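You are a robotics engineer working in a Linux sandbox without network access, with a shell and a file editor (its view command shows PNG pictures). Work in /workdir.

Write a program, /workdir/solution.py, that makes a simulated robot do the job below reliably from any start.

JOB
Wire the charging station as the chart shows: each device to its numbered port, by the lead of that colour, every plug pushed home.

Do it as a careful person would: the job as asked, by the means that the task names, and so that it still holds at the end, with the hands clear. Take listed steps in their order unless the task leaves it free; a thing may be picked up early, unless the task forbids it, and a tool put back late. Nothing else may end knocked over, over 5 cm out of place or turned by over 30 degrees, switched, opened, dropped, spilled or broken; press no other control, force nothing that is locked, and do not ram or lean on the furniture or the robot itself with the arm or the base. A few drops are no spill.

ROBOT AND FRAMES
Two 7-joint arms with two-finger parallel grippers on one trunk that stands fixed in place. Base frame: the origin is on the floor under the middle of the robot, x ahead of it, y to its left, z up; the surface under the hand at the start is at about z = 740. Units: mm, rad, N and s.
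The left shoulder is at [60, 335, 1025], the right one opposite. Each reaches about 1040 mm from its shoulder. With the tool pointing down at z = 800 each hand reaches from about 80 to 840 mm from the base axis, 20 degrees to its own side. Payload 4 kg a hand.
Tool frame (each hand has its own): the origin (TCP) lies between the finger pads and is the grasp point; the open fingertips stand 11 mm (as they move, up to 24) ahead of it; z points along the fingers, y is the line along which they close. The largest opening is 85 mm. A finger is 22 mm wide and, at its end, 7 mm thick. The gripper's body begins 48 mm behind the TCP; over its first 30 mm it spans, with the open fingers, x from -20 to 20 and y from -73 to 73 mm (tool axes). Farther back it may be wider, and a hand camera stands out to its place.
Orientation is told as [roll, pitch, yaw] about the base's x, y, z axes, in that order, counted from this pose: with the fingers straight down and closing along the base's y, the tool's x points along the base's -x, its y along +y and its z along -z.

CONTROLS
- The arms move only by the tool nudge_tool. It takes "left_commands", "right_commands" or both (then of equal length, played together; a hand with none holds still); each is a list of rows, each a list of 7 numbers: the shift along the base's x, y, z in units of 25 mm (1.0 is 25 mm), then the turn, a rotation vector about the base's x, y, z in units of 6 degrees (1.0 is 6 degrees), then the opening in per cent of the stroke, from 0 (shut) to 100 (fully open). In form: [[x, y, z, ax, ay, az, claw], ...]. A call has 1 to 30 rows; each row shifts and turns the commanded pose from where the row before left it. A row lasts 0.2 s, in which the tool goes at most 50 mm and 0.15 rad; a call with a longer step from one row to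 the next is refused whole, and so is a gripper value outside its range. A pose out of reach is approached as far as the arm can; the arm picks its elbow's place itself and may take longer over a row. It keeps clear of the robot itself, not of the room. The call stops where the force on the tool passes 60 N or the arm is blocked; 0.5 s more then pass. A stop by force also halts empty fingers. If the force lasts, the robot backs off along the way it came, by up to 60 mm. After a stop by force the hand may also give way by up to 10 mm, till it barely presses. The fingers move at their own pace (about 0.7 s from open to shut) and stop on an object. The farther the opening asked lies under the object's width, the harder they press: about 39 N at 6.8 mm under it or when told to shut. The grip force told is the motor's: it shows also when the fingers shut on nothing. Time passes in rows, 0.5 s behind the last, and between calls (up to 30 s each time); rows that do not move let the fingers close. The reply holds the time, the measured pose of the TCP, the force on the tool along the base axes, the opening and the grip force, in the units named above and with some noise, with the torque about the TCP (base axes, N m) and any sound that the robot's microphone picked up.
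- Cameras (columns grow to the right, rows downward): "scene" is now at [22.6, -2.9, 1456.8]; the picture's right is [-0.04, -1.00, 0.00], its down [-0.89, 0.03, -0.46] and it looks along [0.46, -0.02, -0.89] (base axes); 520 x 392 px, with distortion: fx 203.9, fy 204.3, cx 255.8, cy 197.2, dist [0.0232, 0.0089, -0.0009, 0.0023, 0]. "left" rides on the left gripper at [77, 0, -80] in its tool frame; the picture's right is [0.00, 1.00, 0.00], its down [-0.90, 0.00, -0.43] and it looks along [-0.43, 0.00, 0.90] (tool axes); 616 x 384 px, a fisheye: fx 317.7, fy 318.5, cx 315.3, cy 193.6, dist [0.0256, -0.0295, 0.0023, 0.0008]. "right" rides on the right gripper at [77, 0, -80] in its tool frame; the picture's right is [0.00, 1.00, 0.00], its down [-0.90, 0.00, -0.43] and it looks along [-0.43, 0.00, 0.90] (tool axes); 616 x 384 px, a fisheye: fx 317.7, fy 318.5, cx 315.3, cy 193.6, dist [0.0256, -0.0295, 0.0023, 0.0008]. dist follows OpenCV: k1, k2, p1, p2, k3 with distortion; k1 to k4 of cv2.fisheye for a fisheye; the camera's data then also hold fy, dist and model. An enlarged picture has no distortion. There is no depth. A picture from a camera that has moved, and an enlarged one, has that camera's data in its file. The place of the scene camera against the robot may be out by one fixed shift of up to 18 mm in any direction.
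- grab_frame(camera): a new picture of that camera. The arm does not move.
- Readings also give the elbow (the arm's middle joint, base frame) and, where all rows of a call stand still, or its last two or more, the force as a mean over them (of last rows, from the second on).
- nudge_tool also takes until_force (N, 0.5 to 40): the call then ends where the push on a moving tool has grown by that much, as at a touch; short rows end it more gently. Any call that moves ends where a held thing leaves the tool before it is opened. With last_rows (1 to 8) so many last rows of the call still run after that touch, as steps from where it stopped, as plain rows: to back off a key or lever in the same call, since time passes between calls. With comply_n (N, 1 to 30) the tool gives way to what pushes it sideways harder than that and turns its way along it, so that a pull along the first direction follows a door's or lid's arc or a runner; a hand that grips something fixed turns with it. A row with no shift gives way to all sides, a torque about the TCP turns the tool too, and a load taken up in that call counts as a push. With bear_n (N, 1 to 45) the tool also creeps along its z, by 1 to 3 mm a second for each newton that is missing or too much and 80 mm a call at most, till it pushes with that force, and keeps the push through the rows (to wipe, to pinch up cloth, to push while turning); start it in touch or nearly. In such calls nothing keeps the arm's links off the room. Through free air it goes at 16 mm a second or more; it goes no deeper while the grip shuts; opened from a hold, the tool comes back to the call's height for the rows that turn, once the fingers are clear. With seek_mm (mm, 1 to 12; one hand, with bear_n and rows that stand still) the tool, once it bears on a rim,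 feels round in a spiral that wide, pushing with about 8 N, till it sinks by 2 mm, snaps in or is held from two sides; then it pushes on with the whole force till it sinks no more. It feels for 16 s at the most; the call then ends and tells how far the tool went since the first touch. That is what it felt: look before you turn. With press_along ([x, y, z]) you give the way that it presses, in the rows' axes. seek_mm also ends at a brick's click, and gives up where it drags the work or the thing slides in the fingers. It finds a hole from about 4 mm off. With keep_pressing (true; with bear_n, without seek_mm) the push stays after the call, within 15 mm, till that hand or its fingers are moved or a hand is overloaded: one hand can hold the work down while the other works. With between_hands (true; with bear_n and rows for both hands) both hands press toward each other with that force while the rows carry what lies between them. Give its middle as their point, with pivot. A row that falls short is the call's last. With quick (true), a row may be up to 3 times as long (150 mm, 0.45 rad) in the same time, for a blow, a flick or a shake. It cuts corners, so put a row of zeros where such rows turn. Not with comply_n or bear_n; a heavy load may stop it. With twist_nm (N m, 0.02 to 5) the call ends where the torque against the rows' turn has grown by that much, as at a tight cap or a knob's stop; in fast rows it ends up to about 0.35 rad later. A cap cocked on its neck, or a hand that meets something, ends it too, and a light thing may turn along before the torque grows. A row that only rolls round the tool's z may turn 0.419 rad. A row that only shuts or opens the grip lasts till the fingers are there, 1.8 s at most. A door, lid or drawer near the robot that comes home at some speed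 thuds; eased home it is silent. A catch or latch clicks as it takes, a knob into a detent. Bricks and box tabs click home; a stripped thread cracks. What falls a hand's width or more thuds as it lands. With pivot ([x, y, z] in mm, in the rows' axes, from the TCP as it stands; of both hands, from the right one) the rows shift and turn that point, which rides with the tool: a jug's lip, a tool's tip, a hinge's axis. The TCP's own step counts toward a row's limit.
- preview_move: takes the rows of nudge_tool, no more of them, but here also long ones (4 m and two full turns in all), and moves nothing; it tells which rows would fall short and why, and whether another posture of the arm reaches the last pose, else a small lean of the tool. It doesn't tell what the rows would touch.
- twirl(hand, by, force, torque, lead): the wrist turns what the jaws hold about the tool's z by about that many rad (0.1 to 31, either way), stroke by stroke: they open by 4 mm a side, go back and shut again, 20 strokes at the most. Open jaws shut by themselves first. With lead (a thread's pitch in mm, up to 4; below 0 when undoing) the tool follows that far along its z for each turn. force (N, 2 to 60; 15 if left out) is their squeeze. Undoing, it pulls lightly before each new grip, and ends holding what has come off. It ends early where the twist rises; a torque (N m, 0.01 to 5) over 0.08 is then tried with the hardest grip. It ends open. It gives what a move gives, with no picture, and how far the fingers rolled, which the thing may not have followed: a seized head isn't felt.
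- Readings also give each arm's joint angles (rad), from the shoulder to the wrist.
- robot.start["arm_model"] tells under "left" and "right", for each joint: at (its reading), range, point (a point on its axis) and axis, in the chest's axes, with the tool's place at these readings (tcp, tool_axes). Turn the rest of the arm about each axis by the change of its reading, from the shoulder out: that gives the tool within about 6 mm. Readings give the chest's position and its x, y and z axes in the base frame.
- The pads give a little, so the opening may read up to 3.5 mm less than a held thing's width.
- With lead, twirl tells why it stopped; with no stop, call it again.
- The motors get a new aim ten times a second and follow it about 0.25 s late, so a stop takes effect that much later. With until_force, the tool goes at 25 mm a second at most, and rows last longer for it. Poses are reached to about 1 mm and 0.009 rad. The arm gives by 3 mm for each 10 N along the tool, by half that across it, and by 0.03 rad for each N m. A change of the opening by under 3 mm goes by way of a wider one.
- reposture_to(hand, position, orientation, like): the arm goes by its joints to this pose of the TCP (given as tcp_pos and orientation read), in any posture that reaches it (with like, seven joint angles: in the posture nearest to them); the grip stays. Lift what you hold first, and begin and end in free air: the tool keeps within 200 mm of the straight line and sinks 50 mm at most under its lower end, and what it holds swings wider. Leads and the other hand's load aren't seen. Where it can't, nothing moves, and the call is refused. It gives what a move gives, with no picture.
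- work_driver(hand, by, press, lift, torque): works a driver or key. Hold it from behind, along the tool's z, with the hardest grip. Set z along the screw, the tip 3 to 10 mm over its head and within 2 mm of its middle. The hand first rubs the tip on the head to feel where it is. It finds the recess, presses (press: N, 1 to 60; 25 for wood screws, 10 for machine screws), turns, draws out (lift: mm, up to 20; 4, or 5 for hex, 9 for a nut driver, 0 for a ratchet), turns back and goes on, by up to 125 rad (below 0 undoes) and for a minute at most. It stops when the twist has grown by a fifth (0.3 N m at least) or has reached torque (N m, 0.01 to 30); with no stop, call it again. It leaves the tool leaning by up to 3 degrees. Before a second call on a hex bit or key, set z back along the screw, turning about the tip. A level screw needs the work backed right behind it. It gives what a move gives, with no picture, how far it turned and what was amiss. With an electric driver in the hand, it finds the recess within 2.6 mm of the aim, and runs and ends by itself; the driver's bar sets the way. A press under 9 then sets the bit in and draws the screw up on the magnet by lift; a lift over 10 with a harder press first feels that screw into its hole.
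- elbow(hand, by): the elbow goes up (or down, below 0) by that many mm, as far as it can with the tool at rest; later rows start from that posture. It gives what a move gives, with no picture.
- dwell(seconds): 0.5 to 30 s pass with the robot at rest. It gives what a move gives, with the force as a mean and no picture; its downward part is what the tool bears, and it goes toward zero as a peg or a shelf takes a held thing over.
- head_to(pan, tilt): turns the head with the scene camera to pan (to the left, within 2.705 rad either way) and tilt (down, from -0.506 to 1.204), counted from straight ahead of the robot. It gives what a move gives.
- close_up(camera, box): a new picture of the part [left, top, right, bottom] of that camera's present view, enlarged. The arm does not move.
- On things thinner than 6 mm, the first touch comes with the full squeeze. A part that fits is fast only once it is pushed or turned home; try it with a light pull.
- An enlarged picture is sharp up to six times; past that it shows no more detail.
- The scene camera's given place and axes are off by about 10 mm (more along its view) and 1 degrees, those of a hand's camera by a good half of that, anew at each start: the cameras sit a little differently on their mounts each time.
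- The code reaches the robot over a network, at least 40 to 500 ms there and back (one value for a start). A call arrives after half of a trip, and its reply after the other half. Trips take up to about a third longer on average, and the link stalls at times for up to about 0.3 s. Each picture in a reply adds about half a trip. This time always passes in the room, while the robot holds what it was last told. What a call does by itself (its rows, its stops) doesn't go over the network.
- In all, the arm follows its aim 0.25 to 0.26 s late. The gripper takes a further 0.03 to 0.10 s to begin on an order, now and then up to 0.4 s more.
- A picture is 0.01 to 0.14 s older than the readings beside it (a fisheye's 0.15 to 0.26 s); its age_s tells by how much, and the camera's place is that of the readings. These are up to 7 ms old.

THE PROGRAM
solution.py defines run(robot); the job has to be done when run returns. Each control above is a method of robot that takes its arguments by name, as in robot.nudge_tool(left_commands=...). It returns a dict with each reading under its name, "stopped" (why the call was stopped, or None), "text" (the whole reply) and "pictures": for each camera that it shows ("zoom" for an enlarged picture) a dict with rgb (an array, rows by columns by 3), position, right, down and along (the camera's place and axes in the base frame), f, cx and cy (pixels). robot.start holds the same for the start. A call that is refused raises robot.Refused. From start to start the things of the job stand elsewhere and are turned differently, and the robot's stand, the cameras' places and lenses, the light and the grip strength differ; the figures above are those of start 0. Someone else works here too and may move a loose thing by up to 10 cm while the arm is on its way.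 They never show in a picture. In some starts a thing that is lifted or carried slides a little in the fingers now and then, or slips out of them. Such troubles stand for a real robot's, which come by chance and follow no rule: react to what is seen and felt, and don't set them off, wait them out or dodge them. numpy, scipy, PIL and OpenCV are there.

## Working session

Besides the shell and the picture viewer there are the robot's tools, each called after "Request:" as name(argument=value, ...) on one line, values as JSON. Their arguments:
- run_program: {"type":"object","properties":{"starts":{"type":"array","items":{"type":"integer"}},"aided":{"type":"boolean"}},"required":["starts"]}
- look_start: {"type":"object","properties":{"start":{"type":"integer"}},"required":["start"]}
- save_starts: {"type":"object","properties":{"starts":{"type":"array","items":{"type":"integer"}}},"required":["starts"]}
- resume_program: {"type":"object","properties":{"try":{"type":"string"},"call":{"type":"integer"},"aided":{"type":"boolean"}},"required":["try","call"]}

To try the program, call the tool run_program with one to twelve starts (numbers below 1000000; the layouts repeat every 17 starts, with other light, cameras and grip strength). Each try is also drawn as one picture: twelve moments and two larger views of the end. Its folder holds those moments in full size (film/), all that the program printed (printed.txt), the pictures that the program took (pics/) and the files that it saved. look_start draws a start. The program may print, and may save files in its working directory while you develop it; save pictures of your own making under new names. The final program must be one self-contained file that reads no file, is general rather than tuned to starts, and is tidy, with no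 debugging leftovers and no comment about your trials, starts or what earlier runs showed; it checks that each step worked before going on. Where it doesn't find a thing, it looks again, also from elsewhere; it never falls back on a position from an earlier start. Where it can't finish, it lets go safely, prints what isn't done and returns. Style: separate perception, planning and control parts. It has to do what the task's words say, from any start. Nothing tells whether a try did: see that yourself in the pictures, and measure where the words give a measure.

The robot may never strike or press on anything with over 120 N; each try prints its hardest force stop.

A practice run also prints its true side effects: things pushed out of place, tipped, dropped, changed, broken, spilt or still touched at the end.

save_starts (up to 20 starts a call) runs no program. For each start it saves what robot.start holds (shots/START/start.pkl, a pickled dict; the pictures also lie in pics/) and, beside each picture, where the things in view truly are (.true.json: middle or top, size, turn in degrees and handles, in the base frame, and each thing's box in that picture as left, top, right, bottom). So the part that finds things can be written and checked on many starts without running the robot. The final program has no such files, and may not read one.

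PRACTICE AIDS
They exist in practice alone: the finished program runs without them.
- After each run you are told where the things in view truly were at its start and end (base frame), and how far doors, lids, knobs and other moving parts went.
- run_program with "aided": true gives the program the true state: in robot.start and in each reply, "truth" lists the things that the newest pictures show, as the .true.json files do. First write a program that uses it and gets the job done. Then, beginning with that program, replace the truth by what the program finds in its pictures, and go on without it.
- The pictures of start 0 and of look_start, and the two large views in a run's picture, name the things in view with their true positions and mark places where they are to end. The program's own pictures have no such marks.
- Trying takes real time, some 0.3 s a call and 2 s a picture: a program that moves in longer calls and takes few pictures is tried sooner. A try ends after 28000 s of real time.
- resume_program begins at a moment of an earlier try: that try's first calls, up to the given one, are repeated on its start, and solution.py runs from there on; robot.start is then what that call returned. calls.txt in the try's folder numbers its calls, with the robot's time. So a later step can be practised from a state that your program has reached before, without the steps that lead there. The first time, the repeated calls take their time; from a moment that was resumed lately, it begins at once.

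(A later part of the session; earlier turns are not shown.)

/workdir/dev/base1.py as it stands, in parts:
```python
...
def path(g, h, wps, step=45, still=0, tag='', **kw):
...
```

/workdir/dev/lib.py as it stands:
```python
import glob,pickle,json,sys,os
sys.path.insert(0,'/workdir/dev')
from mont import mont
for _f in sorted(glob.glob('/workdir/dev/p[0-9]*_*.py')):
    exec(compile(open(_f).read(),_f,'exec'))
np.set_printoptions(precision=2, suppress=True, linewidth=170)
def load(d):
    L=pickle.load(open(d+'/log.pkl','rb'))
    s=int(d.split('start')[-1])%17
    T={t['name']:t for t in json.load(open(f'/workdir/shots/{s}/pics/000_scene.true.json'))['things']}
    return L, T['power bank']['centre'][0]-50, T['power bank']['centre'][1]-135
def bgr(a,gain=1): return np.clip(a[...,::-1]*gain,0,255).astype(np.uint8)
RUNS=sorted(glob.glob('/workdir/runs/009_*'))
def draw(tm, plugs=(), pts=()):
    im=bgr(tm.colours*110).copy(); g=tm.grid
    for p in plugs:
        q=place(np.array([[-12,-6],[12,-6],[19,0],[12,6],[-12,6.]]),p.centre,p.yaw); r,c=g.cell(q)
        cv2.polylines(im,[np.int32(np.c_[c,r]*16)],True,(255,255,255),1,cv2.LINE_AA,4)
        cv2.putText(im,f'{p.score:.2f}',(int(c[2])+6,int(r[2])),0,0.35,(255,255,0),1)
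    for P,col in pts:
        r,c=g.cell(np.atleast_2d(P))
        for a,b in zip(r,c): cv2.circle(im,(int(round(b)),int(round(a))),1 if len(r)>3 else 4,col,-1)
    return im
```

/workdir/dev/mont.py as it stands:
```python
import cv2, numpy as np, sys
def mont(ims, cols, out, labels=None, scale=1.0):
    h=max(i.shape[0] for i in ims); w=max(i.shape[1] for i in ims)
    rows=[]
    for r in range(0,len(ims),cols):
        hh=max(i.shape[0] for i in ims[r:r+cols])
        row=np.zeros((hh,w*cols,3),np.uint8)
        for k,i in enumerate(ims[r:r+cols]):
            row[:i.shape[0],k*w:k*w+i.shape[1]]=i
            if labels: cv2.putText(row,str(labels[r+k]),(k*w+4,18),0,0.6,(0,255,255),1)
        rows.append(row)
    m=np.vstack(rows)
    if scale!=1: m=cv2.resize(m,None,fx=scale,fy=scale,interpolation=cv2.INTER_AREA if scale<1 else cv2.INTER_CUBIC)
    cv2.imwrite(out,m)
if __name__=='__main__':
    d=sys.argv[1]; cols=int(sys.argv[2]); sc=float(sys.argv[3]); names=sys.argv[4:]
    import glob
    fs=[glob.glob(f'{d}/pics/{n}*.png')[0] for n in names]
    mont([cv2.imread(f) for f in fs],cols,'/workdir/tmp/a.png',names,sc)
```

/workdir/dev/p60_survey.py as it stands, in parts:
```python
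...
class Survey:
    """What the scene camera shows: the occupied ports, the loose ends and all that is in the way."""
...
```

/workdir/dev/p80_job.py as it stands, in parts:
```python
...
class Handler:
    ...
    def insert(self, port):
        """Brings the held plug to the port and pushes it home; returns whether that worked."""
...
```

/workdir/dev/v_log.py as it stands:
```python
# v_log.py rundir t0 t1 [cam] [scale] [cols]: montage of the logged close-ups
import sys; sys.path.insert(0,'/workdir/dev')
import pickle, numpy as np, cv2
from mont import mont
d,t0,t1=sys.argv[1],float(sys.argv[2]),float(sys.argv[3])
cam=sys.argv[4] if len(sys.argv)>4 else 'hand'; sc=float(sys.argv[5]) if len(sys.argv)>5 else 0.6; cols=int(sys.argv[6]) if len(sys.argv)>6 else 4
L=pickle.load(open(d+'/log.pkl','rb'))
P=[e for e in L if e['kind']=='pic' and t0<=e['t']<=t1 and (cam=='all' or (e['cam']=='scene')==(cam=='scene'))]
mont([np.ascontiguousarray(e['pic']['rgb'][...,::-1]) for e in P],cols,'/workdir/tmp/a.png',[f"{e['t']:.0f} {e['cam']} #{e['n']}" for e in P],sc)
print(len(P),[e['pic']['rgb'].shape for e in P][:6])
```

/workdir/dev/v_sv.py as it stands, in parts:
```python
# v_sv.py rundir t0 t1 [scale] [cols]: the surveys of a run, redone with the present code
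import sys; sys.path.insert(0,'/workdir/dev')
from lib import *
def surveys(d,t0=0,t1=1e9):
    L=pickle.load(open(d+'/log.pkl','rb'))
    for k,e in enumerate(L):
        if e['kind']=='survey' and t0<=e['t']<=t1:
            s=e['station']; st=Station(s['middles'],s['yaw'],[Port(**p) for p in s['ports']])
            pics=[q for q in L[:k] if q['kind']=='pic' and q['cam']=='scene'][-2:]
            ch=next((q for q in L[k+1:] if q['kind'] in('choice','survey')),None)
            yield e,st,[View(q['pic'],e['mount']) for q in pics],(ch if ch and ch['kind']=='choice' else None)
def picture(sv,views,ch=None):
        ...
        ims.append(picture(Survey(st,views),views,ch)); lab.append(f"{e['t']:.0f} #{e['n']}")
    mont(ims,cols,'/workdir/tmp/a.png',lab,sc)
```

Request:
run_program(starts=[56,73,90,63,80,97,55,72,89,61,78,95], aided=true)

```text
start 56: the program ran to its end; ended at 129 s after 94 calls; force stops 0; side effects: none; picture: runs/023_start56/film.png
truly, at the start (base frame, mm): red lead middle [346.0, -40.0, 742.0]; red plug middle [435.0, 40.0, 744.0], turned -62.0 degrees; red plug middle [462.0, -9.0, 744.0], turned -62.0 degrees; blue lead middle [331.0, -278.0, 743.0]; blue plug middle [451.0, -268.0, 744.0], turned -92.0 degrees; blue plug middle [441.0, -319.0, 744.0], turned -100.0 degrees; yellow lead middle [263.0, 97.0, 742.0]; yellow plug middle [380.0, 69.0, 744.0], turned -117.0 degrees; yellow plug middle [354.0, 19.0, 744.0], turned -117.0 degrees; green lead middle [336.0, -205.0, 743.0]; green plug middle [443.0, -144.0, 744.0], turned -74.0 degrees; green plug middle [453.0, -200.0, 744.0], turned -73.0 degrees; loan phone middle [612.0, 175.0, 768.0], turned -90.0 degrees; power bank middle [590.0, 75.0, 768.0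], turned -90.0 degrees; travel speaker middle [583.0, -195.0, 775.0], turned -90.0 degrees; pocket router middle [589.0, -295.0, 768.0], turned -90.0 degrees
truly, at the end (base frame, mm): red lead middle [346.0, -40.0, 742.0]; red plug middle [435.0, 40.0, 744.0], turned -62.0 degrees; red plug middle [462.0, -9.0, 744.0], turned -62.0 degrees; blue lead middle [476.0, -200.0, 758.0]; blue plug middle [374.0, -245.0, 747.0], turned 26.0 degrees; blue plug middle [395.0, -289.0, 747.0], turned -134.0 degrees; yellow lead middle [263.0, 97.0, 742.0]; yellow plug middle [380.0, 69.0, 744.0], turned -117.0 degrees; yellow plug middle [354.0, 19.0, 744.0], turned -117.0 degrees; green lead middle [323.0, -180.0, 743.0]; green plug middle [437.0, -119.0, 744.0], turned -79.0 degrees; green plug middle [439.0, -209.0, 748.0], turned -82.0 degrees; switch module middle [296.0, 554.0, 752.0], turned -86.0 degrees; switch module middle [296.0, 501.0, 752.0], turned -93.0 degrees; scrap tray middle [335.0, -530.0, 755.0], turned -90.0 degrees; switch module middle [296.0, 607.0, 752.0], turned -92.0 degrees
Not done: the red plug is not home in the charger's port 2; the red plug is not home in device 1 from the left; the blue plug is not home in the charger's port 1; the blue plug is not home in device 2 from the left; the yellow plug is not home in the charger's port 4; the yellow plug is not home in device 3 from the left; the green plug is not home in the charger's port 3; the green plug is not home in device 4 from the left.

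start 73: the program ran to its end; ended at 129 s after 95 calls; force stops 0; side effects: ch blue lead is still touched; picture: runs/023_start73/film.png
truly, at the start (base frame, mm): red lead middle [346.0, -40.0, 742.0]; red plug middle [435.0, 40.0, 744.0], turned -62.0 degrees; red plug middle [462.0, -9.0, 744.0], turned -62.0 degrees; blue lead middle [331.0, -278.0, 743.0]; blue plug middle [451.0, -268.0, 744.0], turned -92.0 degrees; blue plug middle [441.0, -319.0, 744.0], turned -100.0 degrees; yellow lead middle [263.0, 97.0, 742.0]; yellow plug middle [380.0, 69.0, 744.0], turned -117.0 degrees; yellow plug middle [354.0, 19.0, 744.0], turned -117.0 degrees; green lead middle [336.0, -205.0, 743.0]; green plug middle [443.0, -144.0, 744.0], turned -74.0 degrees; green plug middle [453.0, -200.0, 744.0], turned -73.0 degrees; power bank middle [590.0, 75.0, 768.0], turned -90.0 degrees; loan phone middle [612.0, 175.0, 768.0], turned -90.0 degrees; travel speaker middle [583.0, -195.0, 775.0], turned -90.0 degrees; cover frame middle [460.0, 360.0, 747.0], turned -87.0 degrees
truly, at the end (base frame, mm): red lead middle [346.0, -40.0, 742.0]; red plug middle [435.0, 40.0, 744.0], turned -62.0 degrees; red plug middle [462.0, -9.0, 744.0], turned -62.0 degrees; blue lead middle [217.0, -335.0, 742.0]; blue plug middle [282.0, -243.0, 744.0], turned -58.0 degrees; blue plug middle [343.0, -298.0, 744.0], turned -66.0 degrees; yellow lead middle [263.0, 97.0, 742.0]; yellow plug middle [380.0, 69.0, 744.0], turned -117.0 degrees; yellow plug middle [354.0, 19.0, 744.0], turned -117.0 degrees; green lead middle [322.0, -175.0, 742.0]; green plug middle [422.0, -107.0, 744.0], turned -79.0 degrees; green plug middle [447.0, -188.0, 744.0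], turned -78.0 degrees; switch module middle [296.0, 554.0, 752.0], turned -86.0 degrees; switch module middle [296.0, 501.0, 752.0], turned -93.0 degrees; scrap tray middle [335.0, -530.0, 755.0], turned -90.0 degrees; switch module middle [296.0, 607.0, 752.0], turned -92.0 degrees
Not done: the red plug is not home in the charger's port 2; the red plug is not home in device 1 from the left; the blue plug is not home in the charger's port 1; the blue plug is not home in device 2 from the left; the yellow plug is not home in the charger's port 4; the yellow plug is not home in device 3 from the left; the green plug is not home in the charger's port 3; the green plug is not home in device 4 from the left.

start 90: the program ran to its end; ended at 121 s after 94 calls; force stops 0; side effects: none; picture: runs/023_start90/film.png
truly, at the start (base frame, mm): red lead middle [346.0, -40.0, 742.0]; red plug middle [435.0, 40.0, 744.0], turned -62.0 degrees; red plug middle [462.0, -9.0, 744.0], turned -62.0 degrees; blue lead middle [331.0, -278.0, 743.0]; blue plug middle [451.0, -268.0, 744.0], turned -92.0 degrees; blue plug middle [441.0, -319.0, 744.0], turned -100.0 degrees; yellow lead middle [263.0, 97.0, 742.0]; yellow plug middle [380.0, 69.0, 744.0], turned -117.0 degrees; yellow plug middle [354.0, 19.0, 744.0], turned -117.0 degrees; green lead middle [336.0, -205.0, 743.0]; green plug middle [443.0, -144.0, 744.0], turned -74.0 degrees; green plug middle [453.0, -200.0, 744.0], turned -73.0 degrees; loan phone middle [612.0, 175.0, 768.0], turned -90.0 degrees; power bank middle [590.0, 75.0, 768.0], turned -90.0 degrees; travel speaker middle [583.0, -195.0, 775.0], turned -90.0 degrees; pocket router middle [589.0, -295.0, 768.0], turned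 -90.0 degrees
truly, at the end (base frame, mm): red lead middle [346.0, -40.0, 742.0]; red plug middle [435.0, 40.0, 744.0], turned -62.0 degrees; red plug middle [462.0, -9.0, 744.0], turned -62.0 degrees; blue lead middle [456.0, -205.0, 759.0]; blue plug middle [366.0, -275.0, 746.0], turned -19.0 degrees; blue plug middle [391.0, -304.0, 747.0], turned -127.0 degrees; yellow lead middle [263.0, 97.0, 742.0]; yellow plug middle [380.0, 69.0, 744.0], turned -117.0 degrees; yellow plug middle [354.0, 19.0, 744.0], turned -117.0 degrees; green lead middle [322.0, -182.0, 742.0]; green plug middle [436.0, -122.0, 744.0], turned -80.0 degrees; green plug middle [436.0, -206.0, 748.0], turned -79.0 degrees; switch module middle [296.0, 554.0, 752.0], turned -86.0 degrees; scrap tray middle [335.0, -530.0, 755.0], turned -90.0 degrees; switch module middle [296.0, 501.0, 752.0], turned -93.0 degrees; switch module middle [296.0, 607.0, 752.0], turned -92.0 degrees
Not done: the red plug is not home in the charger's port 2; the red plug is not home in device 1 from the left; the blue plug is not home in the charger's port 1; the blue plug is not home in device 2 from the left; the yellow plug is not home in the charger's port 4; the yellow plug is not home in device 3 from the left; the green plug is not home in the charger's port 3; the green plug is not home in device 4 from the left.

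start 63: the program ran to its end; ended at 123 s after 100 calls; force stops 0; side effects: none; picture: runs/023_start63/film.png
truly, at the start (base frame, mm): red lead middle [358.0, 114.0, 743.0]; red plug middle [476.0, 117.0, 744.0], turned -101.0 degrees; red plug middle [468.0, 62.0, 744.0], turned -102.0 degrees; blue lead middle [302.0, -154.0, 742.0]; blue plug middle [422.0, -165.0, 744.0], turned -109.0 degrees; blue plug middle [404.0, -218.0, 744.0], turned -109.0 degrees; yellow lead middle [342.0, 188.0, 743.0]; yellow plug middle [449.0, 246.0, 744.0], turned -74.0 degrees; yellow plug middle [460.0, 193.0, 744.0], turned -78.0 degrees; green lead middle [385.0, -3.0, 742.0]; green plug middle [502.0, 22.0, 744.0], turned -91.0 degrees; green plug middle [501.0, -34.0, 744.0], turned -91.0 degrees; pocket router middle [589.0, -245.0, 768.0], turned -90.0 degrees; travel speaker middle [583.0, -145.0, 775.0], turned -90.0 degrees; power bank middle [590.0, 125.0, 768.0], turned -90.0 degrees; loan phone middle [612.0, 225.0, 768.0], turned -90.0 degrees
truly, at the end (base frame, mm): red lead middle [328.0, 100.0, 744.0]; red plug middle [444.0, 133.0, 746.0], turned -91.0 degrees; red plug middle [444.0, 51.0, 744.0], turned -96.0 degrees; blue lead middle [302.0, -154.0, 742.0]; blue plug middle [422.0, -165.0, 744.0], turned -109.0 degrees; blue plug middle [404.0, -218.0, 744.0], turned -109.0 degrees; yellow lead middle [483.0, 123.0, 773.0]; yellow plug middle [402.0, 212.0, 748.0], turned -44.0 degrees; yellow plug middle [373.0, 143.0, 746.0], turned 173.0 degrees; green lead middle [385.0, -3.0, 742.0]; green plug middle [502.0, 22.0, 744.0], turned -91.0 degrees; green plug middle [501.0, -34.0, 744.0], turned -91.0 degrees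; switch module middle [296.0, 551.0, 752.0], turned -93.0 degrees; scrap tray middle [335.0, -480.0, 755.0], turned -90.0 degrees; switch module middle [296.0, 604.0, 752.0], turned -86.0 degrees; earpiece speaker middle [350.0, -610.0, 749.0], turned -90.0 degrees
Not done: the red plug is not home in the charger's port 2; the red plug is not home in device 1 from the left; the blue plug is not home in the charger's port 1; the blue plug is not home in device 2 from the left; the yellow plug is not home in the charger's port 4; the yellow plug is not home in device 3 from the left; the green plug is not home in the charger's port 3; the green plug is not home in device 4 from the left.

start 80: the program ran to its end; ended at 122 s after 92 calls; force stops 0; side effects: none; picture: runs/023_start80/film.png
truly, at the start (base frame, mm): red lead middle [358.0, 114.0, 743.0]; red plug middle [476.0, 117.0, 744.0], turned -101.0 degrees; red plug middle [468.0, 63.0, 744.0], turned -102.0 degrees; blue lead middle [302.0, -154.0, 742.0]; blue plug middle [422.0, -165.0, 744.0], turned -109.0 degrees; blue plug middle [404.0, -218.0, 744.0], turned -109.0 degrees; yellow lead middle [342.0, 188.0, 743.0]; yellow plug middle [449.0, 246.0, 744.0], turned -74.0 degrees; yellow plug middle [460.0, 193.0, 744.0], turned -78.0 degrees; green lead middle [385.0, -3.0, 742.0]; green plug middle [502.0, 22.0, 744.0], turned -91.0 degrees; green plug middle [501.0, -34.0, 744.0], turned -91.0 degrees; pocket router middle [589.0, -245.0, 768.0], turned -90.0 degrees; travel speaker middle [583.0, -145.0, 775.0], turned -90.0 degrees; power bank middle [590.0, 125.0, 768.0], turned -90.0 degrees; loan phone middle [612.0, 225.0, 768.0], turned -90.0 degrees
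truly, at the end (base frame, mm): red lead middle [324.0, 106.0, 743.0]; red plug middle [439.0, 149.0, 744.0], turned -94.0 degrees; red plug middle [441.0, 54.0, 744.0], turned -93.0 degrees; blue lead middle [302.0, -154.0, 742.0]; blue plug middle [422.0, -165.0, 744.0], turned -109.0 degrees; blue plug middle [404.0, -218.0, 744.0], turned -109.0 degrees; yellow lead middle [251.0, 279.0, 741.0]; yellow plug middle [382.0, 228.0, 744.0], turned -117.0 degrees; yellow plug middle [268.0, 158.0, 744.0], turned -149.0 degrees; green lead middle [385.0, -3.0, 742.0]; green plug middle [502.0, 22.0, 744.0], turned -91.0 degrees; green plug middle [501.0, -34.0, 744.0], turned -91.0 degrees; switch module middle [296.0, 551.0, 752.0], turned -93.0 degrees; switch module middle [296.0, 604.0, 752.0], turned -86.0 degrees; scrap tray middle [335.0, -480.0, 755.0], turned -90.0 degrees; earpiece speaker middle [350.0, -610.0, 749.0], turned -90.0 degrees
Not done: the red plug is not home in the charger's port 2; the red plug is not home in device 1 from the left; the blue plug is not home in the charger's port 1; the blue plug is not home in device 2 from the left; the yellow plug is not home in the charger's port 4; the yellow plug is not home in device 3 from the left; the green plug is not home in the charger's port 3; the green plug is not home in device 4 from the left.

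start 97: the program ran to its end; ended at 162 s after 93 calls; force stops 0; side effects: none; picture: runs/023_start97/film.png
truly, at the start (base frame, mm): red lead middle [358.0, 114.0, 743.0]; red plug middle [476.0, 117.0, 744.0], turned -101.0 degrees; red plug middle [468.0, 63.0, 744.0], turned -102.0 degrees; blue lead middle [302.0, -154.0, 742.0]; blue plug middle [422.0, -165.0, 744.0], turned -109.0 degrees; blue plug middle [404.0, -218.0, 744.0], turned -109.0 degrees; yellow lead middle [342.0, 188.0, 743.0]; yellow plug middle [449.0, 246.0, 744.0], turned -74.0 degrees; yellow plug middle [460.0, 193.0, 744.0], turned -78.0 degrees; green lead middle [385.0, -3.0, 742.0]; green plug middle [502.0, 22.0, 744.0], turned -91.0 degrees; green plug middle [501.0, -34.0, 744.0], turned -91.0 degrees; travel speaker middle [583.0, -145.0, 775.0], turned -90.0 degrees; pocket router middle [589.0, -245.0, 768.0], turned -90.0 degrees; power bank middle [590.0, 125.0, 768.0], turned -90.0 degrees; loan phone middle [612.0, 225.0, 768.0], turned -90.0 degrees
truly, at the end (base frame, mm): red lead middle [323.0, 106.0, 743.0]; red plug middle [438.0, 147.0, 748.0], turned -94.0 degrees; red plug middle [439.0, 52.0, 744.0], turned -93.0 degrees; blue lead middle [302.0, -154.0, 742.0]; blue plug middle [422.0, -165.0, 744.0], turned -109.0 degrees; blue plug middle [404.0, -218.0, 744.0], turned -109.0 degrees; yellow lead middle [468.0, 139.0, 760.0]; yellow plug middle [386.0, 230.0, 747.0], turned -43.0 degrees; yellow plug middle [365.0, 179.0, 747.0], turned 157.0 degrees; green lead middle [385.0, -3.0, 742.0]; green plug middle [502.0, 22.0, 744.0], turned -91.0 degrees; green plug middle [501.0, -34.0, 744.0], turned -91.0 degrees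; switch module middle [296.0, 551.0, 752.0], turned -93.0 degrees; switch module middle [296.0, 604.0, 752.0], turned -86.0 degrees; scrap tray middle [335.0, -480.0, 755.0], turned -90.0 degrees; wide rocker middle [382.0, 518.0, 744.0], turned -93.0 degrees
Not done: the red plug is not home in the charger's port 2; the red plug is not home in device 1 from the left; the blue plug is not home in the charger's port 1; the blue plug is not home in device 2 from the left; the yellow plug is not home in the charger's port 4; the yellow plug is not home in device 3 from the left; the green plug is not home in the charger's port 3; the green plug is not home in device 4 from the left.

start 55: the program ran to its end; ended at 100 s after 112 calls; force stops 0; side effects: none; picture: runs/023_start55/film.png
truly, at the start (base frame, mm): red lead middle [354.0, 105.0, 744.0]; red plug middle [473.0, 70.0, 745.0], turned -120.0 degrees; red plug middle [436.0, 21.0, 744.0], turned -117.0 degrees; blue lead middle [363.0, -182.0, 742.0]; blue plug middle [483.0, -187.0, 744.0], turned -106.0 degrees; blue plug middle [468.0, -240.0, 744.0], turned -106.0 degrees; yellow lead middle [360.0, 102.0, 744.0]; yellow plug middle [454.0, 175.0, 744.0], turned -69.0 degrees; yellow plug middle [481.0, 122.0, 744.0], turned -66.0 degrees; green lead middle [375.0, -27.0, 742.0]; green plug middle [490.0, -61.0, 744.0], turned -120.0 degrees; green plug middle [462.0, -110.0, 744.0], turned -120.0 degrees; pocket router middle [589.0, -245.0, 768.0], turned -90.0 degrees; travel speaker middle [583.0, -145.0, 775.0], turned -90.0 degrees; power bank middle [590.0, 125.0, 768.0], turned -90.0 degrees; loan phone middle [612.0, 225.0, 768.0], turned -90.0 degrees
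truly, at the end (base frame, mm): red lead middle [354.0, 105.0, 744.0]; red plug middle [473.0, 70.0, 745.0], turned -120.0 degrees; red plug middle [436.0, 21.0, 744.0], turned -117.0 degrees; blue lead middle [363.0, -182.0, 742.0]; blue plug middle [483.0, -187.0, 744.0], turned -106.0 degrees; blue plug middle [468.0, -240.0, 744.0], turned -106.0 degrees; yellow lead middle [360.0, 102.0, 744.0]; yellow plug middle [454.0, 175.0, 744.0], turned -69.0 degrees; yellow plug middle [481.0, 122.0, 744.0], turned -66.0 degrees; green lead middle [375.0, -27.0, 742.0]; green plug middle [490.0, -61.0, 744.0], turned -120.0 degrees; green plug middle [462.0, -110.0, 744.0], turned -120.0 degrees; switch module middle [296.0, 551.0, 752.0], turned -93.0 degrees; switch module middle [296.0, 604.0, 752.0], turned -86.0 degrees; scrap tray middle [335.0, -480.0, 755.0], turned -90.0 degrees; wide rocker middle [382.0, 518.0, 744.0], turned -93.0 degrees
Stopped: the charger was not found.
Not done: nothing is wired.

start 72: the program ran to its end; ended at 223 s after 181 calls; force stops 0; side effects: none; picture: runs/023_start72/film.png
truly, at the start (base frame, mm): red lead middle [354.0, 105.0, 744.0]; red plug middle [473.0, 70.0, 745.0], turned -120.0 degrees; red plug middle [436.0, 20.0, 744.0], turned -117.0 degrees; blue lead middle [363.0, -182.0, 742.0]; blue plug middle [483.0, -187.0, 744.0], turned -106.0 degrees; blue plug middle [468.0, -241.0, 744.0], turned -106.0 degrees; yellow lead middle [360.0, 102.0, 744.0]; yellow plug middle [454.0, 174.0, 744.0], turned -69.0 degrees; yellow plug middle [481.0, 122.0, 744.0], turned -66.0 degrees; green lead middle [375.0, -28.0, 742.0]; green plug middle [490.0, -61.0, 744.0], turned -120.0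 degrees; green plug middle [462.0, -110.0, 744.0], turned -120.0 degrees; travel speaker middle [583.0, -145.0, 775.0], turned -90.0 degrees; power bank middle [590.0, 125.0, 768.0], turned -90.0 degrees; pocket router middle [589.0, -245.0, 768.0], turned -90.0 degrees; loan phone middle [612.0, 225.0, 768.0], turned -90.0 degrees
truly, at the end (base frame, mm): red lead middle [323.0, 38.0, 745.0]; red plug middle [407.0, 132.0, 744.0], turned -62.0 degrees; red plug middle [444.0, 53.0, 744.0], turned -61.0 degrees; blue lead middle [363.0, -182.0, 742.0]; blue plug middle [483.0, -187.0, 744.0], turned -106.0 degrees; blue plug middle [468.0, -241.0, 744.0], turned -106.0 degrees; yellow lead middle [360.0, 99.0, 742.0]; yellow plug middle [452.0, 170.0, 744.0], turned -65.0 degrees; yellow plug middle [480.0, 122.0, 744.0], turned -70.0 degrees; green lead middle [375.0, -28.0, 742.0]; green plug middle [490.0, -61.0, 744.0], turned -120.0 degrees; green plug middle [462.0, -110.0, 744.0], turned -120.0 degrees; switch module middle [296.0, 551.0, 752.0], turned -93.0 degrees; switch module middle [296.0, 604.0, 752.0], turned -86.0 degrees; scrap tray middle [335.0, -480.0, 755.0], turned -90.0 degrees; wide rocker middle [382.0, 518.0, 744.0], turned -93.0 degrees
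Not done: the red plug is not home in the charger's port 2; the red plug is not home in device 1 from the left; the blue plug is not home in the charger's port 1; the blue plug is not home in device 2 from the left; the yellow plug is not home in the charger's port 4; the yellow plug is not home in device 3 from the left; the green plug is not home in the charger's port 3; the green plug is not home in device 4 from the left.

start 89: the program ran to its end; ended at 115 s after 92 calls; force stops 0; side effects: none; picture: runs/023_start89/film.png
truly, at the start (base frame, mm): red lead middle [354.0, 105.0, 744.0]; red plug middle [473.0, 70.0, 745.0], turned -120.0 degrees; red plug middle [436.0, 20.0, 744.0], turned -117.0 degrees; blue lead middle [363.0, -182.0, 742.0]; blue plug middle [483.0, -187.0, 744.0], turned -106.0 degrees; blue plug middle [468.0, -241.0, 744.0], turned -106.0 degrees; yellow lead middle [360.0, 102.0, 744.0]; yellow plug middle [454.0, 174.0, 744.0], turned -69.0 degrees; yellow plug middle [481.0, 122.0, 744.0], turned -66.0 degrees; green lead middle [375.0, -28.0, 742.0]; green plug middle [490.0, -61.0, 744.0], turned -120.0 degrees; green plug middle [462.0, -110.0, 744.0], turned -120.0 degrees; pocket router middle [589.0, -245.0, 768.0], turned -90.0 degrees; travel speaker middle [583.0, -145.0, 775.0], turned -90.0 degrees; power bank middle [590.0, 125.0, 768.0], turned -90.0 degrees; loan phone middle [612.0, 225.0, 768.0], turned -90.0 degrees
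truly, at the end (base frame, mm): red lead middle [326.0, 36.0, 744.0]; red plug middle [414.0, 127.0, 745.0], turned -66.0 degrees; red plug middle [450.0, 40.0, 744.0], turned -66.0 degrees; blue lead middle [363.0, -182.0, 742.0]; blue plug middle [483.0, -187.0, 744.0], turned -106.0 degrees; blue plug middle [468.0, -241.0, 744.0], turned -106.0 degrees; yellow lead middle [330.0, 128.0, 742.0]; yellow plug middle [441.0, 176.0, 744.0], turned -81.0 degrees; yellow plug middle [449.0, 120.0, 744.0], turned -82.0 degrees; green lead middle [375.0, -28.0, 742.0]; green plug middle [490.0, -61.0, 744.0], turned -120.0 degrees; green plug middle [462.0, -110.0, 744.0], turned -120.0 degrees; switch module middle [296.0, 551.0, 752.0], turned -93.0 degrees; switch module middle [296.0, 604.0, 752.0], turned -86.0 degrees; scrap tray middle [335.0, -480.0, 755.0], turned -90.0 degrees; wide rocker middle [382.0, 518.0, 744.0], turned -93.0 degrees
Not done: the red plug is not home in the charger's port 2; the red plug is not home in device 1 from the left; the blue plug is not home in the charger's port 1; the blue plug is not home in device 2 from the left; the yellow plug is not home in the charger's port 4; the yellow plug is not home in device 3 from the left; the green plug is not home in the charger's port 3; the green plug is not home in device 4 from the left.

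start 61: the program ran to its end; ended at 150 s after 93 calls; force stops 0; side effects: none; picture: runs/023_start61/film.png
truly, at the start (base frame, mm): red lead middle [363.0, 62.0, 743.0]; red plug middle [471.0, 12.0, 744.0], turned -127.0 degrees; red plug middle [439.0, -31.0, 744.0], turned -128.0 degrees; blue lead middle [281.0, -210.0, 742.0]; blue plug middle [395.0, -247.0, 744.0], turned -122.0 degrees; blue plug middle [366.0, -295.0, 744.0], turned -122.0 degrees; yellow lead middle [366.0, 111.0, 743.0]; yellow plug middle [482.0, 116.0, 744.0], turned -97.0 degrees; yellow plug middle [481.0, 79.0, 744.0], turned -99.0 degrees; green lead middle [376.0, -99.0, 742.0]; green plug middle [491.0, -65.0, 744.0], turned -87.0 degrees; green plug middle [493.0, -121.0, 744.0], turned -87.0 degrees; pocket router middle [589.0, -345.0, 768.0], turned -90.0 degrees; power bank middle [590.0, 25.0, 768.0], turned -90.0 degrees; travel speaker middle [583.0, -245.0, 775.0], turned -90.0 degrees; earpiece cap middle [600.0, -620.0, 752.0], turned -90.0 degrees
truly, at the end (base frame, mm): red lead middle [362.0, 64.0, 742.0]; red plug middle [470.0, 13.0, 744.0], turned -127.0 degrees; red plug middle [437.0, -29.0, 744.0], turned -129.0 degrees; blue lead middle [281.0, -210.0, 742.0]; blue plug middle [395.0, -247.0, 744.0], turned -122.0 degrees; blue plug middle [366.0, -295.0, 744.0], turned -122.0 degrees; yellow lead middle [349.0, -293.0, 744.0]; yellow plug middle [372.0, -166.0, 745.0], turned -30.0 degrees; yellow plug middle [436.0, -215.0, 744.0], turned -28.0 degrees; green lead middle [376.0, -99.0, 742.0]; green plug middle [491.0, -65.0, 744.0], turned -87.0 degrees; green plug middle [493.0, -121.0, 744.0], turned -87.0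 degrees; switch module middle [296.0, 557.0, 752.0], turned -92.0 degrees; switch module middle [296.0, 504.0, 752.0], turned -86.0 degrees; scrap tray middle [335.0, -580.0, 755.0], turned -90.0 degrees; switch module middle [296.0, 610.0, 752.0], turned -85.0 degrees
Not done: the red plug is not home in the charger's port 2; the red plug is not home in device 1 from the left; the blue plug is not home in the charger's port 1; the blue plug is not home in device 2 from the left; the yellow plug is not home in the charger's port 4; the yellow plug is not home in device 3 from the left; the green plug is not home in the charger's port 3; the green plug is not home in device 4 from the left.

start 78: the program ran to its end; ended at 141 s after 95 calls; force stops 0; side effects: none; picture: runs/023_start78/film.png
truly, at the start (base frame, mm): red lead middle [363.0, 62.0, 743.0]; red plug middle [471.0, 12.0, 744.0], turned -127.0 degrees; red plug middle [439.0, -31.0, 744.0], turned -128.0 degrees; blue lead middle [281.0, -210.0, 742.0]; blue plug middle [395.0, -247.0, 744.0], turned -122.0 degrees; blue plug middle [366.0, -295.0, 744.0], turned -122.0 degrees; yellow lead middle [366.0, 111.0, 743.0]; yellow plug middle [482.0, 116.0, 744.0], turned -97.0 degrees; yellow plug middle [481.0, 79.0, 744.0], turned -99.0 degrees; green lead middle [376.0, -99.0, 742.0]; green plug middle [491.0, -65.0, 744.0], turned -87.0 degrees; green plug middle [493.0, -121.0, 744.0], turned -87.0 degrees; pocket router middle [589.0, -345.0, 768.0], turned -90.0 degrees; power bank middle [590.0, 25.0, 768.0], turned -90.0 degrees; loan phone middle [612.0, 125.0, 768.0], turned -90.0 degrees; travel speaker middle [583.0, -245.0, 775.0], turned -90.0 degrees
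truly, at the end (base frame, mm): red lead middle [319.0, 91.0, 743.0]; red plug middle [414.0, 41.0, 744.0], turned 77.0 degrees; red plug middle [411.0, 16.0, 745.0], turned 42.0 degrees; blue lead middle [281.0, -210.0, 742.0]; blue plug middle [395.0, -247.0, 744.0], turned -122.0 degrees; blue plug middle [366.0, -295.0, 744.0], turned -122.0 degrees; yellow lead middle [317.0, -258.0, 746.0]; yellow plug middle [380.0, -144.0, 744.0], turned -49.0 degrees; yellow plug middle [422.0, -211.0, 746.0], turned -42.0 degrees; green lead middle [376.0, -99.0, 742.0]; green plug middle [491.0, -65.0, 744.0], turned -87.0 degrees; green plug middle [493.0, -121.0, 744.0], turned -87.0 degrees; switch module middle [296.0, 557.0, 752.0], turned -92.0 degrees; switch module middle [296.0, 504.0, 752.0], turned -86.0 degrees; scrap tray middle [335.0, -580.0, 755.0], turned -90.0 degrees; switch module middle [296.0, 610.0, 752.0], turned -85.0 degrees
Not done: the red plug is not home in the charger's port 2; the red plug is not home in device 1 from the left; the blue plug is not home in the charger's port 1; the blue plug is not home in device 2 from the left; the yellow plug is not home in the charger's port 4; the yellow plug is not home in device 3 from the left; the green plug is not home in the charger's port 3; the green plug is not home in device 4 from the left.

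start 95: the program ran to its end; ended at 123 s after 93 calls; force stops 0; side effects: none; picture: runs/023_start95/film.png
truly, at the start (base frame, mm): red lead middle [363.0, 62.0, 743.0]; red plug middle [471.0, 12.0, 744.0], turned -127.0 degrees; red plug middle [439.0, -31.0, 744.0], turned -128.0 degrees; blue lead middle [281.0, -210.0, 742.0]; blue plug middle [395.0, -247.0, 744.0], turned -122.0 degrees; blue plug middle [366.0, -295.0, 744.0], turned -122.0 degrees; yellow lead middle [366.0, 111.0, 743.0]; yellow plug middle [482.0, 116.0, 744.0], turned -97.0 degrees; yellow plug middle [481.0, 79.0, 744.0], turned -99.0 degrees; green lead middle [376.0, -99.0, 742.0]; green plug middle [491.0, -65.0, 744.0], turned -87.0 degrees; green plug middle [493.0, -121.0, 744.0], turned -87.0 degrees; travel speaker middle [583.0, -245.0, 775.0], turned -90.0 degrees; pocket router middle [589.0, -345.0, 768.0], turned -90.0 degrees; power bank middle [590.0, 25.0, 768.0], turned -90.0 degrees; loan phone middle [612.0, 125.0, 768.0], turned -90.0 degrees
truly, at the end (base frame, mm): red lead middle [280.0, 13.0, 742.0]; red plug middle [396.0, 31.0, 744.0], turned -95.0 degrees; red plug middle [397.0, -12.0, 744.0], turned -92.0 degrees; blue lead middle [281.0, -210.0, 742.0]; blue plug middle [395.0, -247.0, 744.0], turned -121.0 degrees; blue plug middle [366.0, -295.0, 744.0], turned -121.0 degrees; yellow lead middle [353.0, -293.0, 744.0]; yellow plug middle [385.0, -167.0, 745.0], turned -31.0 degrees; yellow plug middle [436.0, -216.0, 744.0], turned -26.0 degrees; green lead middle [376.0, -99.0, 742.0]; green plug middle [491.0, -65.0, 744.0], turned -87.0 degrees; green plug middle [493.0, -121.0, 744.0], turned -87.0 degrees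; switch module middle [296.0, 557.0, 752.0], turned -92.0 degrees; switch module middle [296.0, 504.0, 752.0], turned -86.0 degrees; scrap tray middle [335.0, -580.0, 755.0], turned -90.0 degrees; switch module middle [296.0, 610.0, 752.0], turned -85.0 degrees
Not done: the red plug is not home in the charger's port 2; the red plug is not home in device 1 from the left; the blue plug is not home in the charger's port 1; the blue plug is not home in device 2 from the left; the yellow plug is not home in the charger's port 4; the yellow plug is not home in device 3 from the left; the green plug is not home in the charger's port 3; the green plug is not home in device 4 from the left.
```

```bash
cd /workdir; cat > tmp/v.py <<'E'
import sys; sys.path.insert(0,'/workdir/dev')
from lib import *
from v_sv import surveys,picture
rows=[]
for d in sys.argv[1:]:
    L=pickle.load(open(d+'/log.pkl','rb'))
    S=list(surveys(d))
    if not S: continue
    k=[i for i,e in enumerate(L) if e['kind']=='choice'][-1]
    P=[e for e in L[k:] if e['kind']=='pic'][1:7]
    ims=[cv2.resize(bgr(e['pic']['rgb'],1.2),(int(230*e['pic']['rgb'].shape[1]/e['pic']['rgb'].shape[0]),230)) for e in P if e['cam']!='scene' or 1]
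    e,st,views,ch=S[-1]; im=cv2.resize(picture(Survey(st,views),views),(517,230))
    r=np.hstack(ims+[im]); cv2.putText(r,d[-2:],(3,20),0,0.7,(0,255,255),2); rows.append(r)
w=max(r.shape[1] for r in rows); cv2.imwrite('tmp/a.png',np.vstack([np.pad(r,((0,0),(0,w-r.shape[1]),(0,0))) for r in rows]))
E
python3 tmp/v.py runs/023_start{56,73,90,63,80,97}; cp tmp/a.png tmp/b.png; python3 dev/v_log.py runs/023_start55 0 40 scene 0.7 4; grep -h -E "fit_charger|PRINT" runs/023_start{55,72,97}/log.txt | cut -c1-200
```

```text
20 [(392, 520, 3), (392, 520, 3), (392, 520, 3), (392, 520, 3), (392, 520, 3), (392, 520, 3)]
  97.2 PRINT Stopped: the charger was not found.
  97.2 PRINT Not done: nothing is wired.
  30.8 fit_charger 5 (array([538.77,  -8.92, 767.98]), np.float64(-0.00555271186813936), array([ 0.  , -0.01,  0.01,  1.13,  0.01, -1.63]), 0.15348535598270727)
  57.1 fit_charger 5 (array([537.82, -16.54, 769.15]), np.float64(-0.06290585216420372), array([ 0.18, -0.  ,  0.06, -4.13, 34.68,  2.1 ]), 7.492225344435736)
  79.2 fit_charger 5 (array([538.9 ,  -9.34, 768.05]), np.float64(-0.0054743671845965906), array([-0.  , -0.01,  0.01,  1.06, -0.77, -2.91]), 0.23755263093001502)
 104.9 fit_charger 5 (array([537.16, -17.03, 769.13]), np.float64(-0.06928200667724137), array([ 0.17, -0.01,  0.06, -3.11, 33.87,  1.09]), 7.698121301123129)
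 126.6 fit_charger 5 (array([538.84,  -9.63, 768.02]), np.float64(-0.00999250701613095), array([ 0.  , -0.01,  0.01,  1.11, -0.16, -1.37]), 0.14834335338554464)
 152.3 fit_charger 5 (array([539.48, -10.09, 767.98]), np.float64(0.0006493717780939619), array([-0.01,  0.01, -0.  ,  0.49, -1.77,  9.2 ]), 0.18558780807560038)
 222.9 PRINT Not done: the red plug is not home in the charger's port 2; the red plug is not home in device 1 from the left; the blue plug is not home in the charger's port 1; the blue plug is not hom
  40.2 fit_charger 5 (array([539.98,  -8.87, 768.08]), np.float64(0.0005322938520008856), array([ 0.01,  0.  ,  0.  , -4.79, -2.92,  7.41]), 0.27176112644881434)
  76.1 fit_charger 4 (array([539.45,  -9.91, 768.03]), np.float64(-0.0007654643658313772), array([-0.  ,  0.02, -0.  ,  1.23,  2.43, -4.26]), 0.11161126890849754)
 160.6 PRINT Not done: the red plug is not home in the charger's port 2; the red plug is not home in device 1 from the left; the blue plug is not home in the charger's port 1; the blue plug is not hom
```

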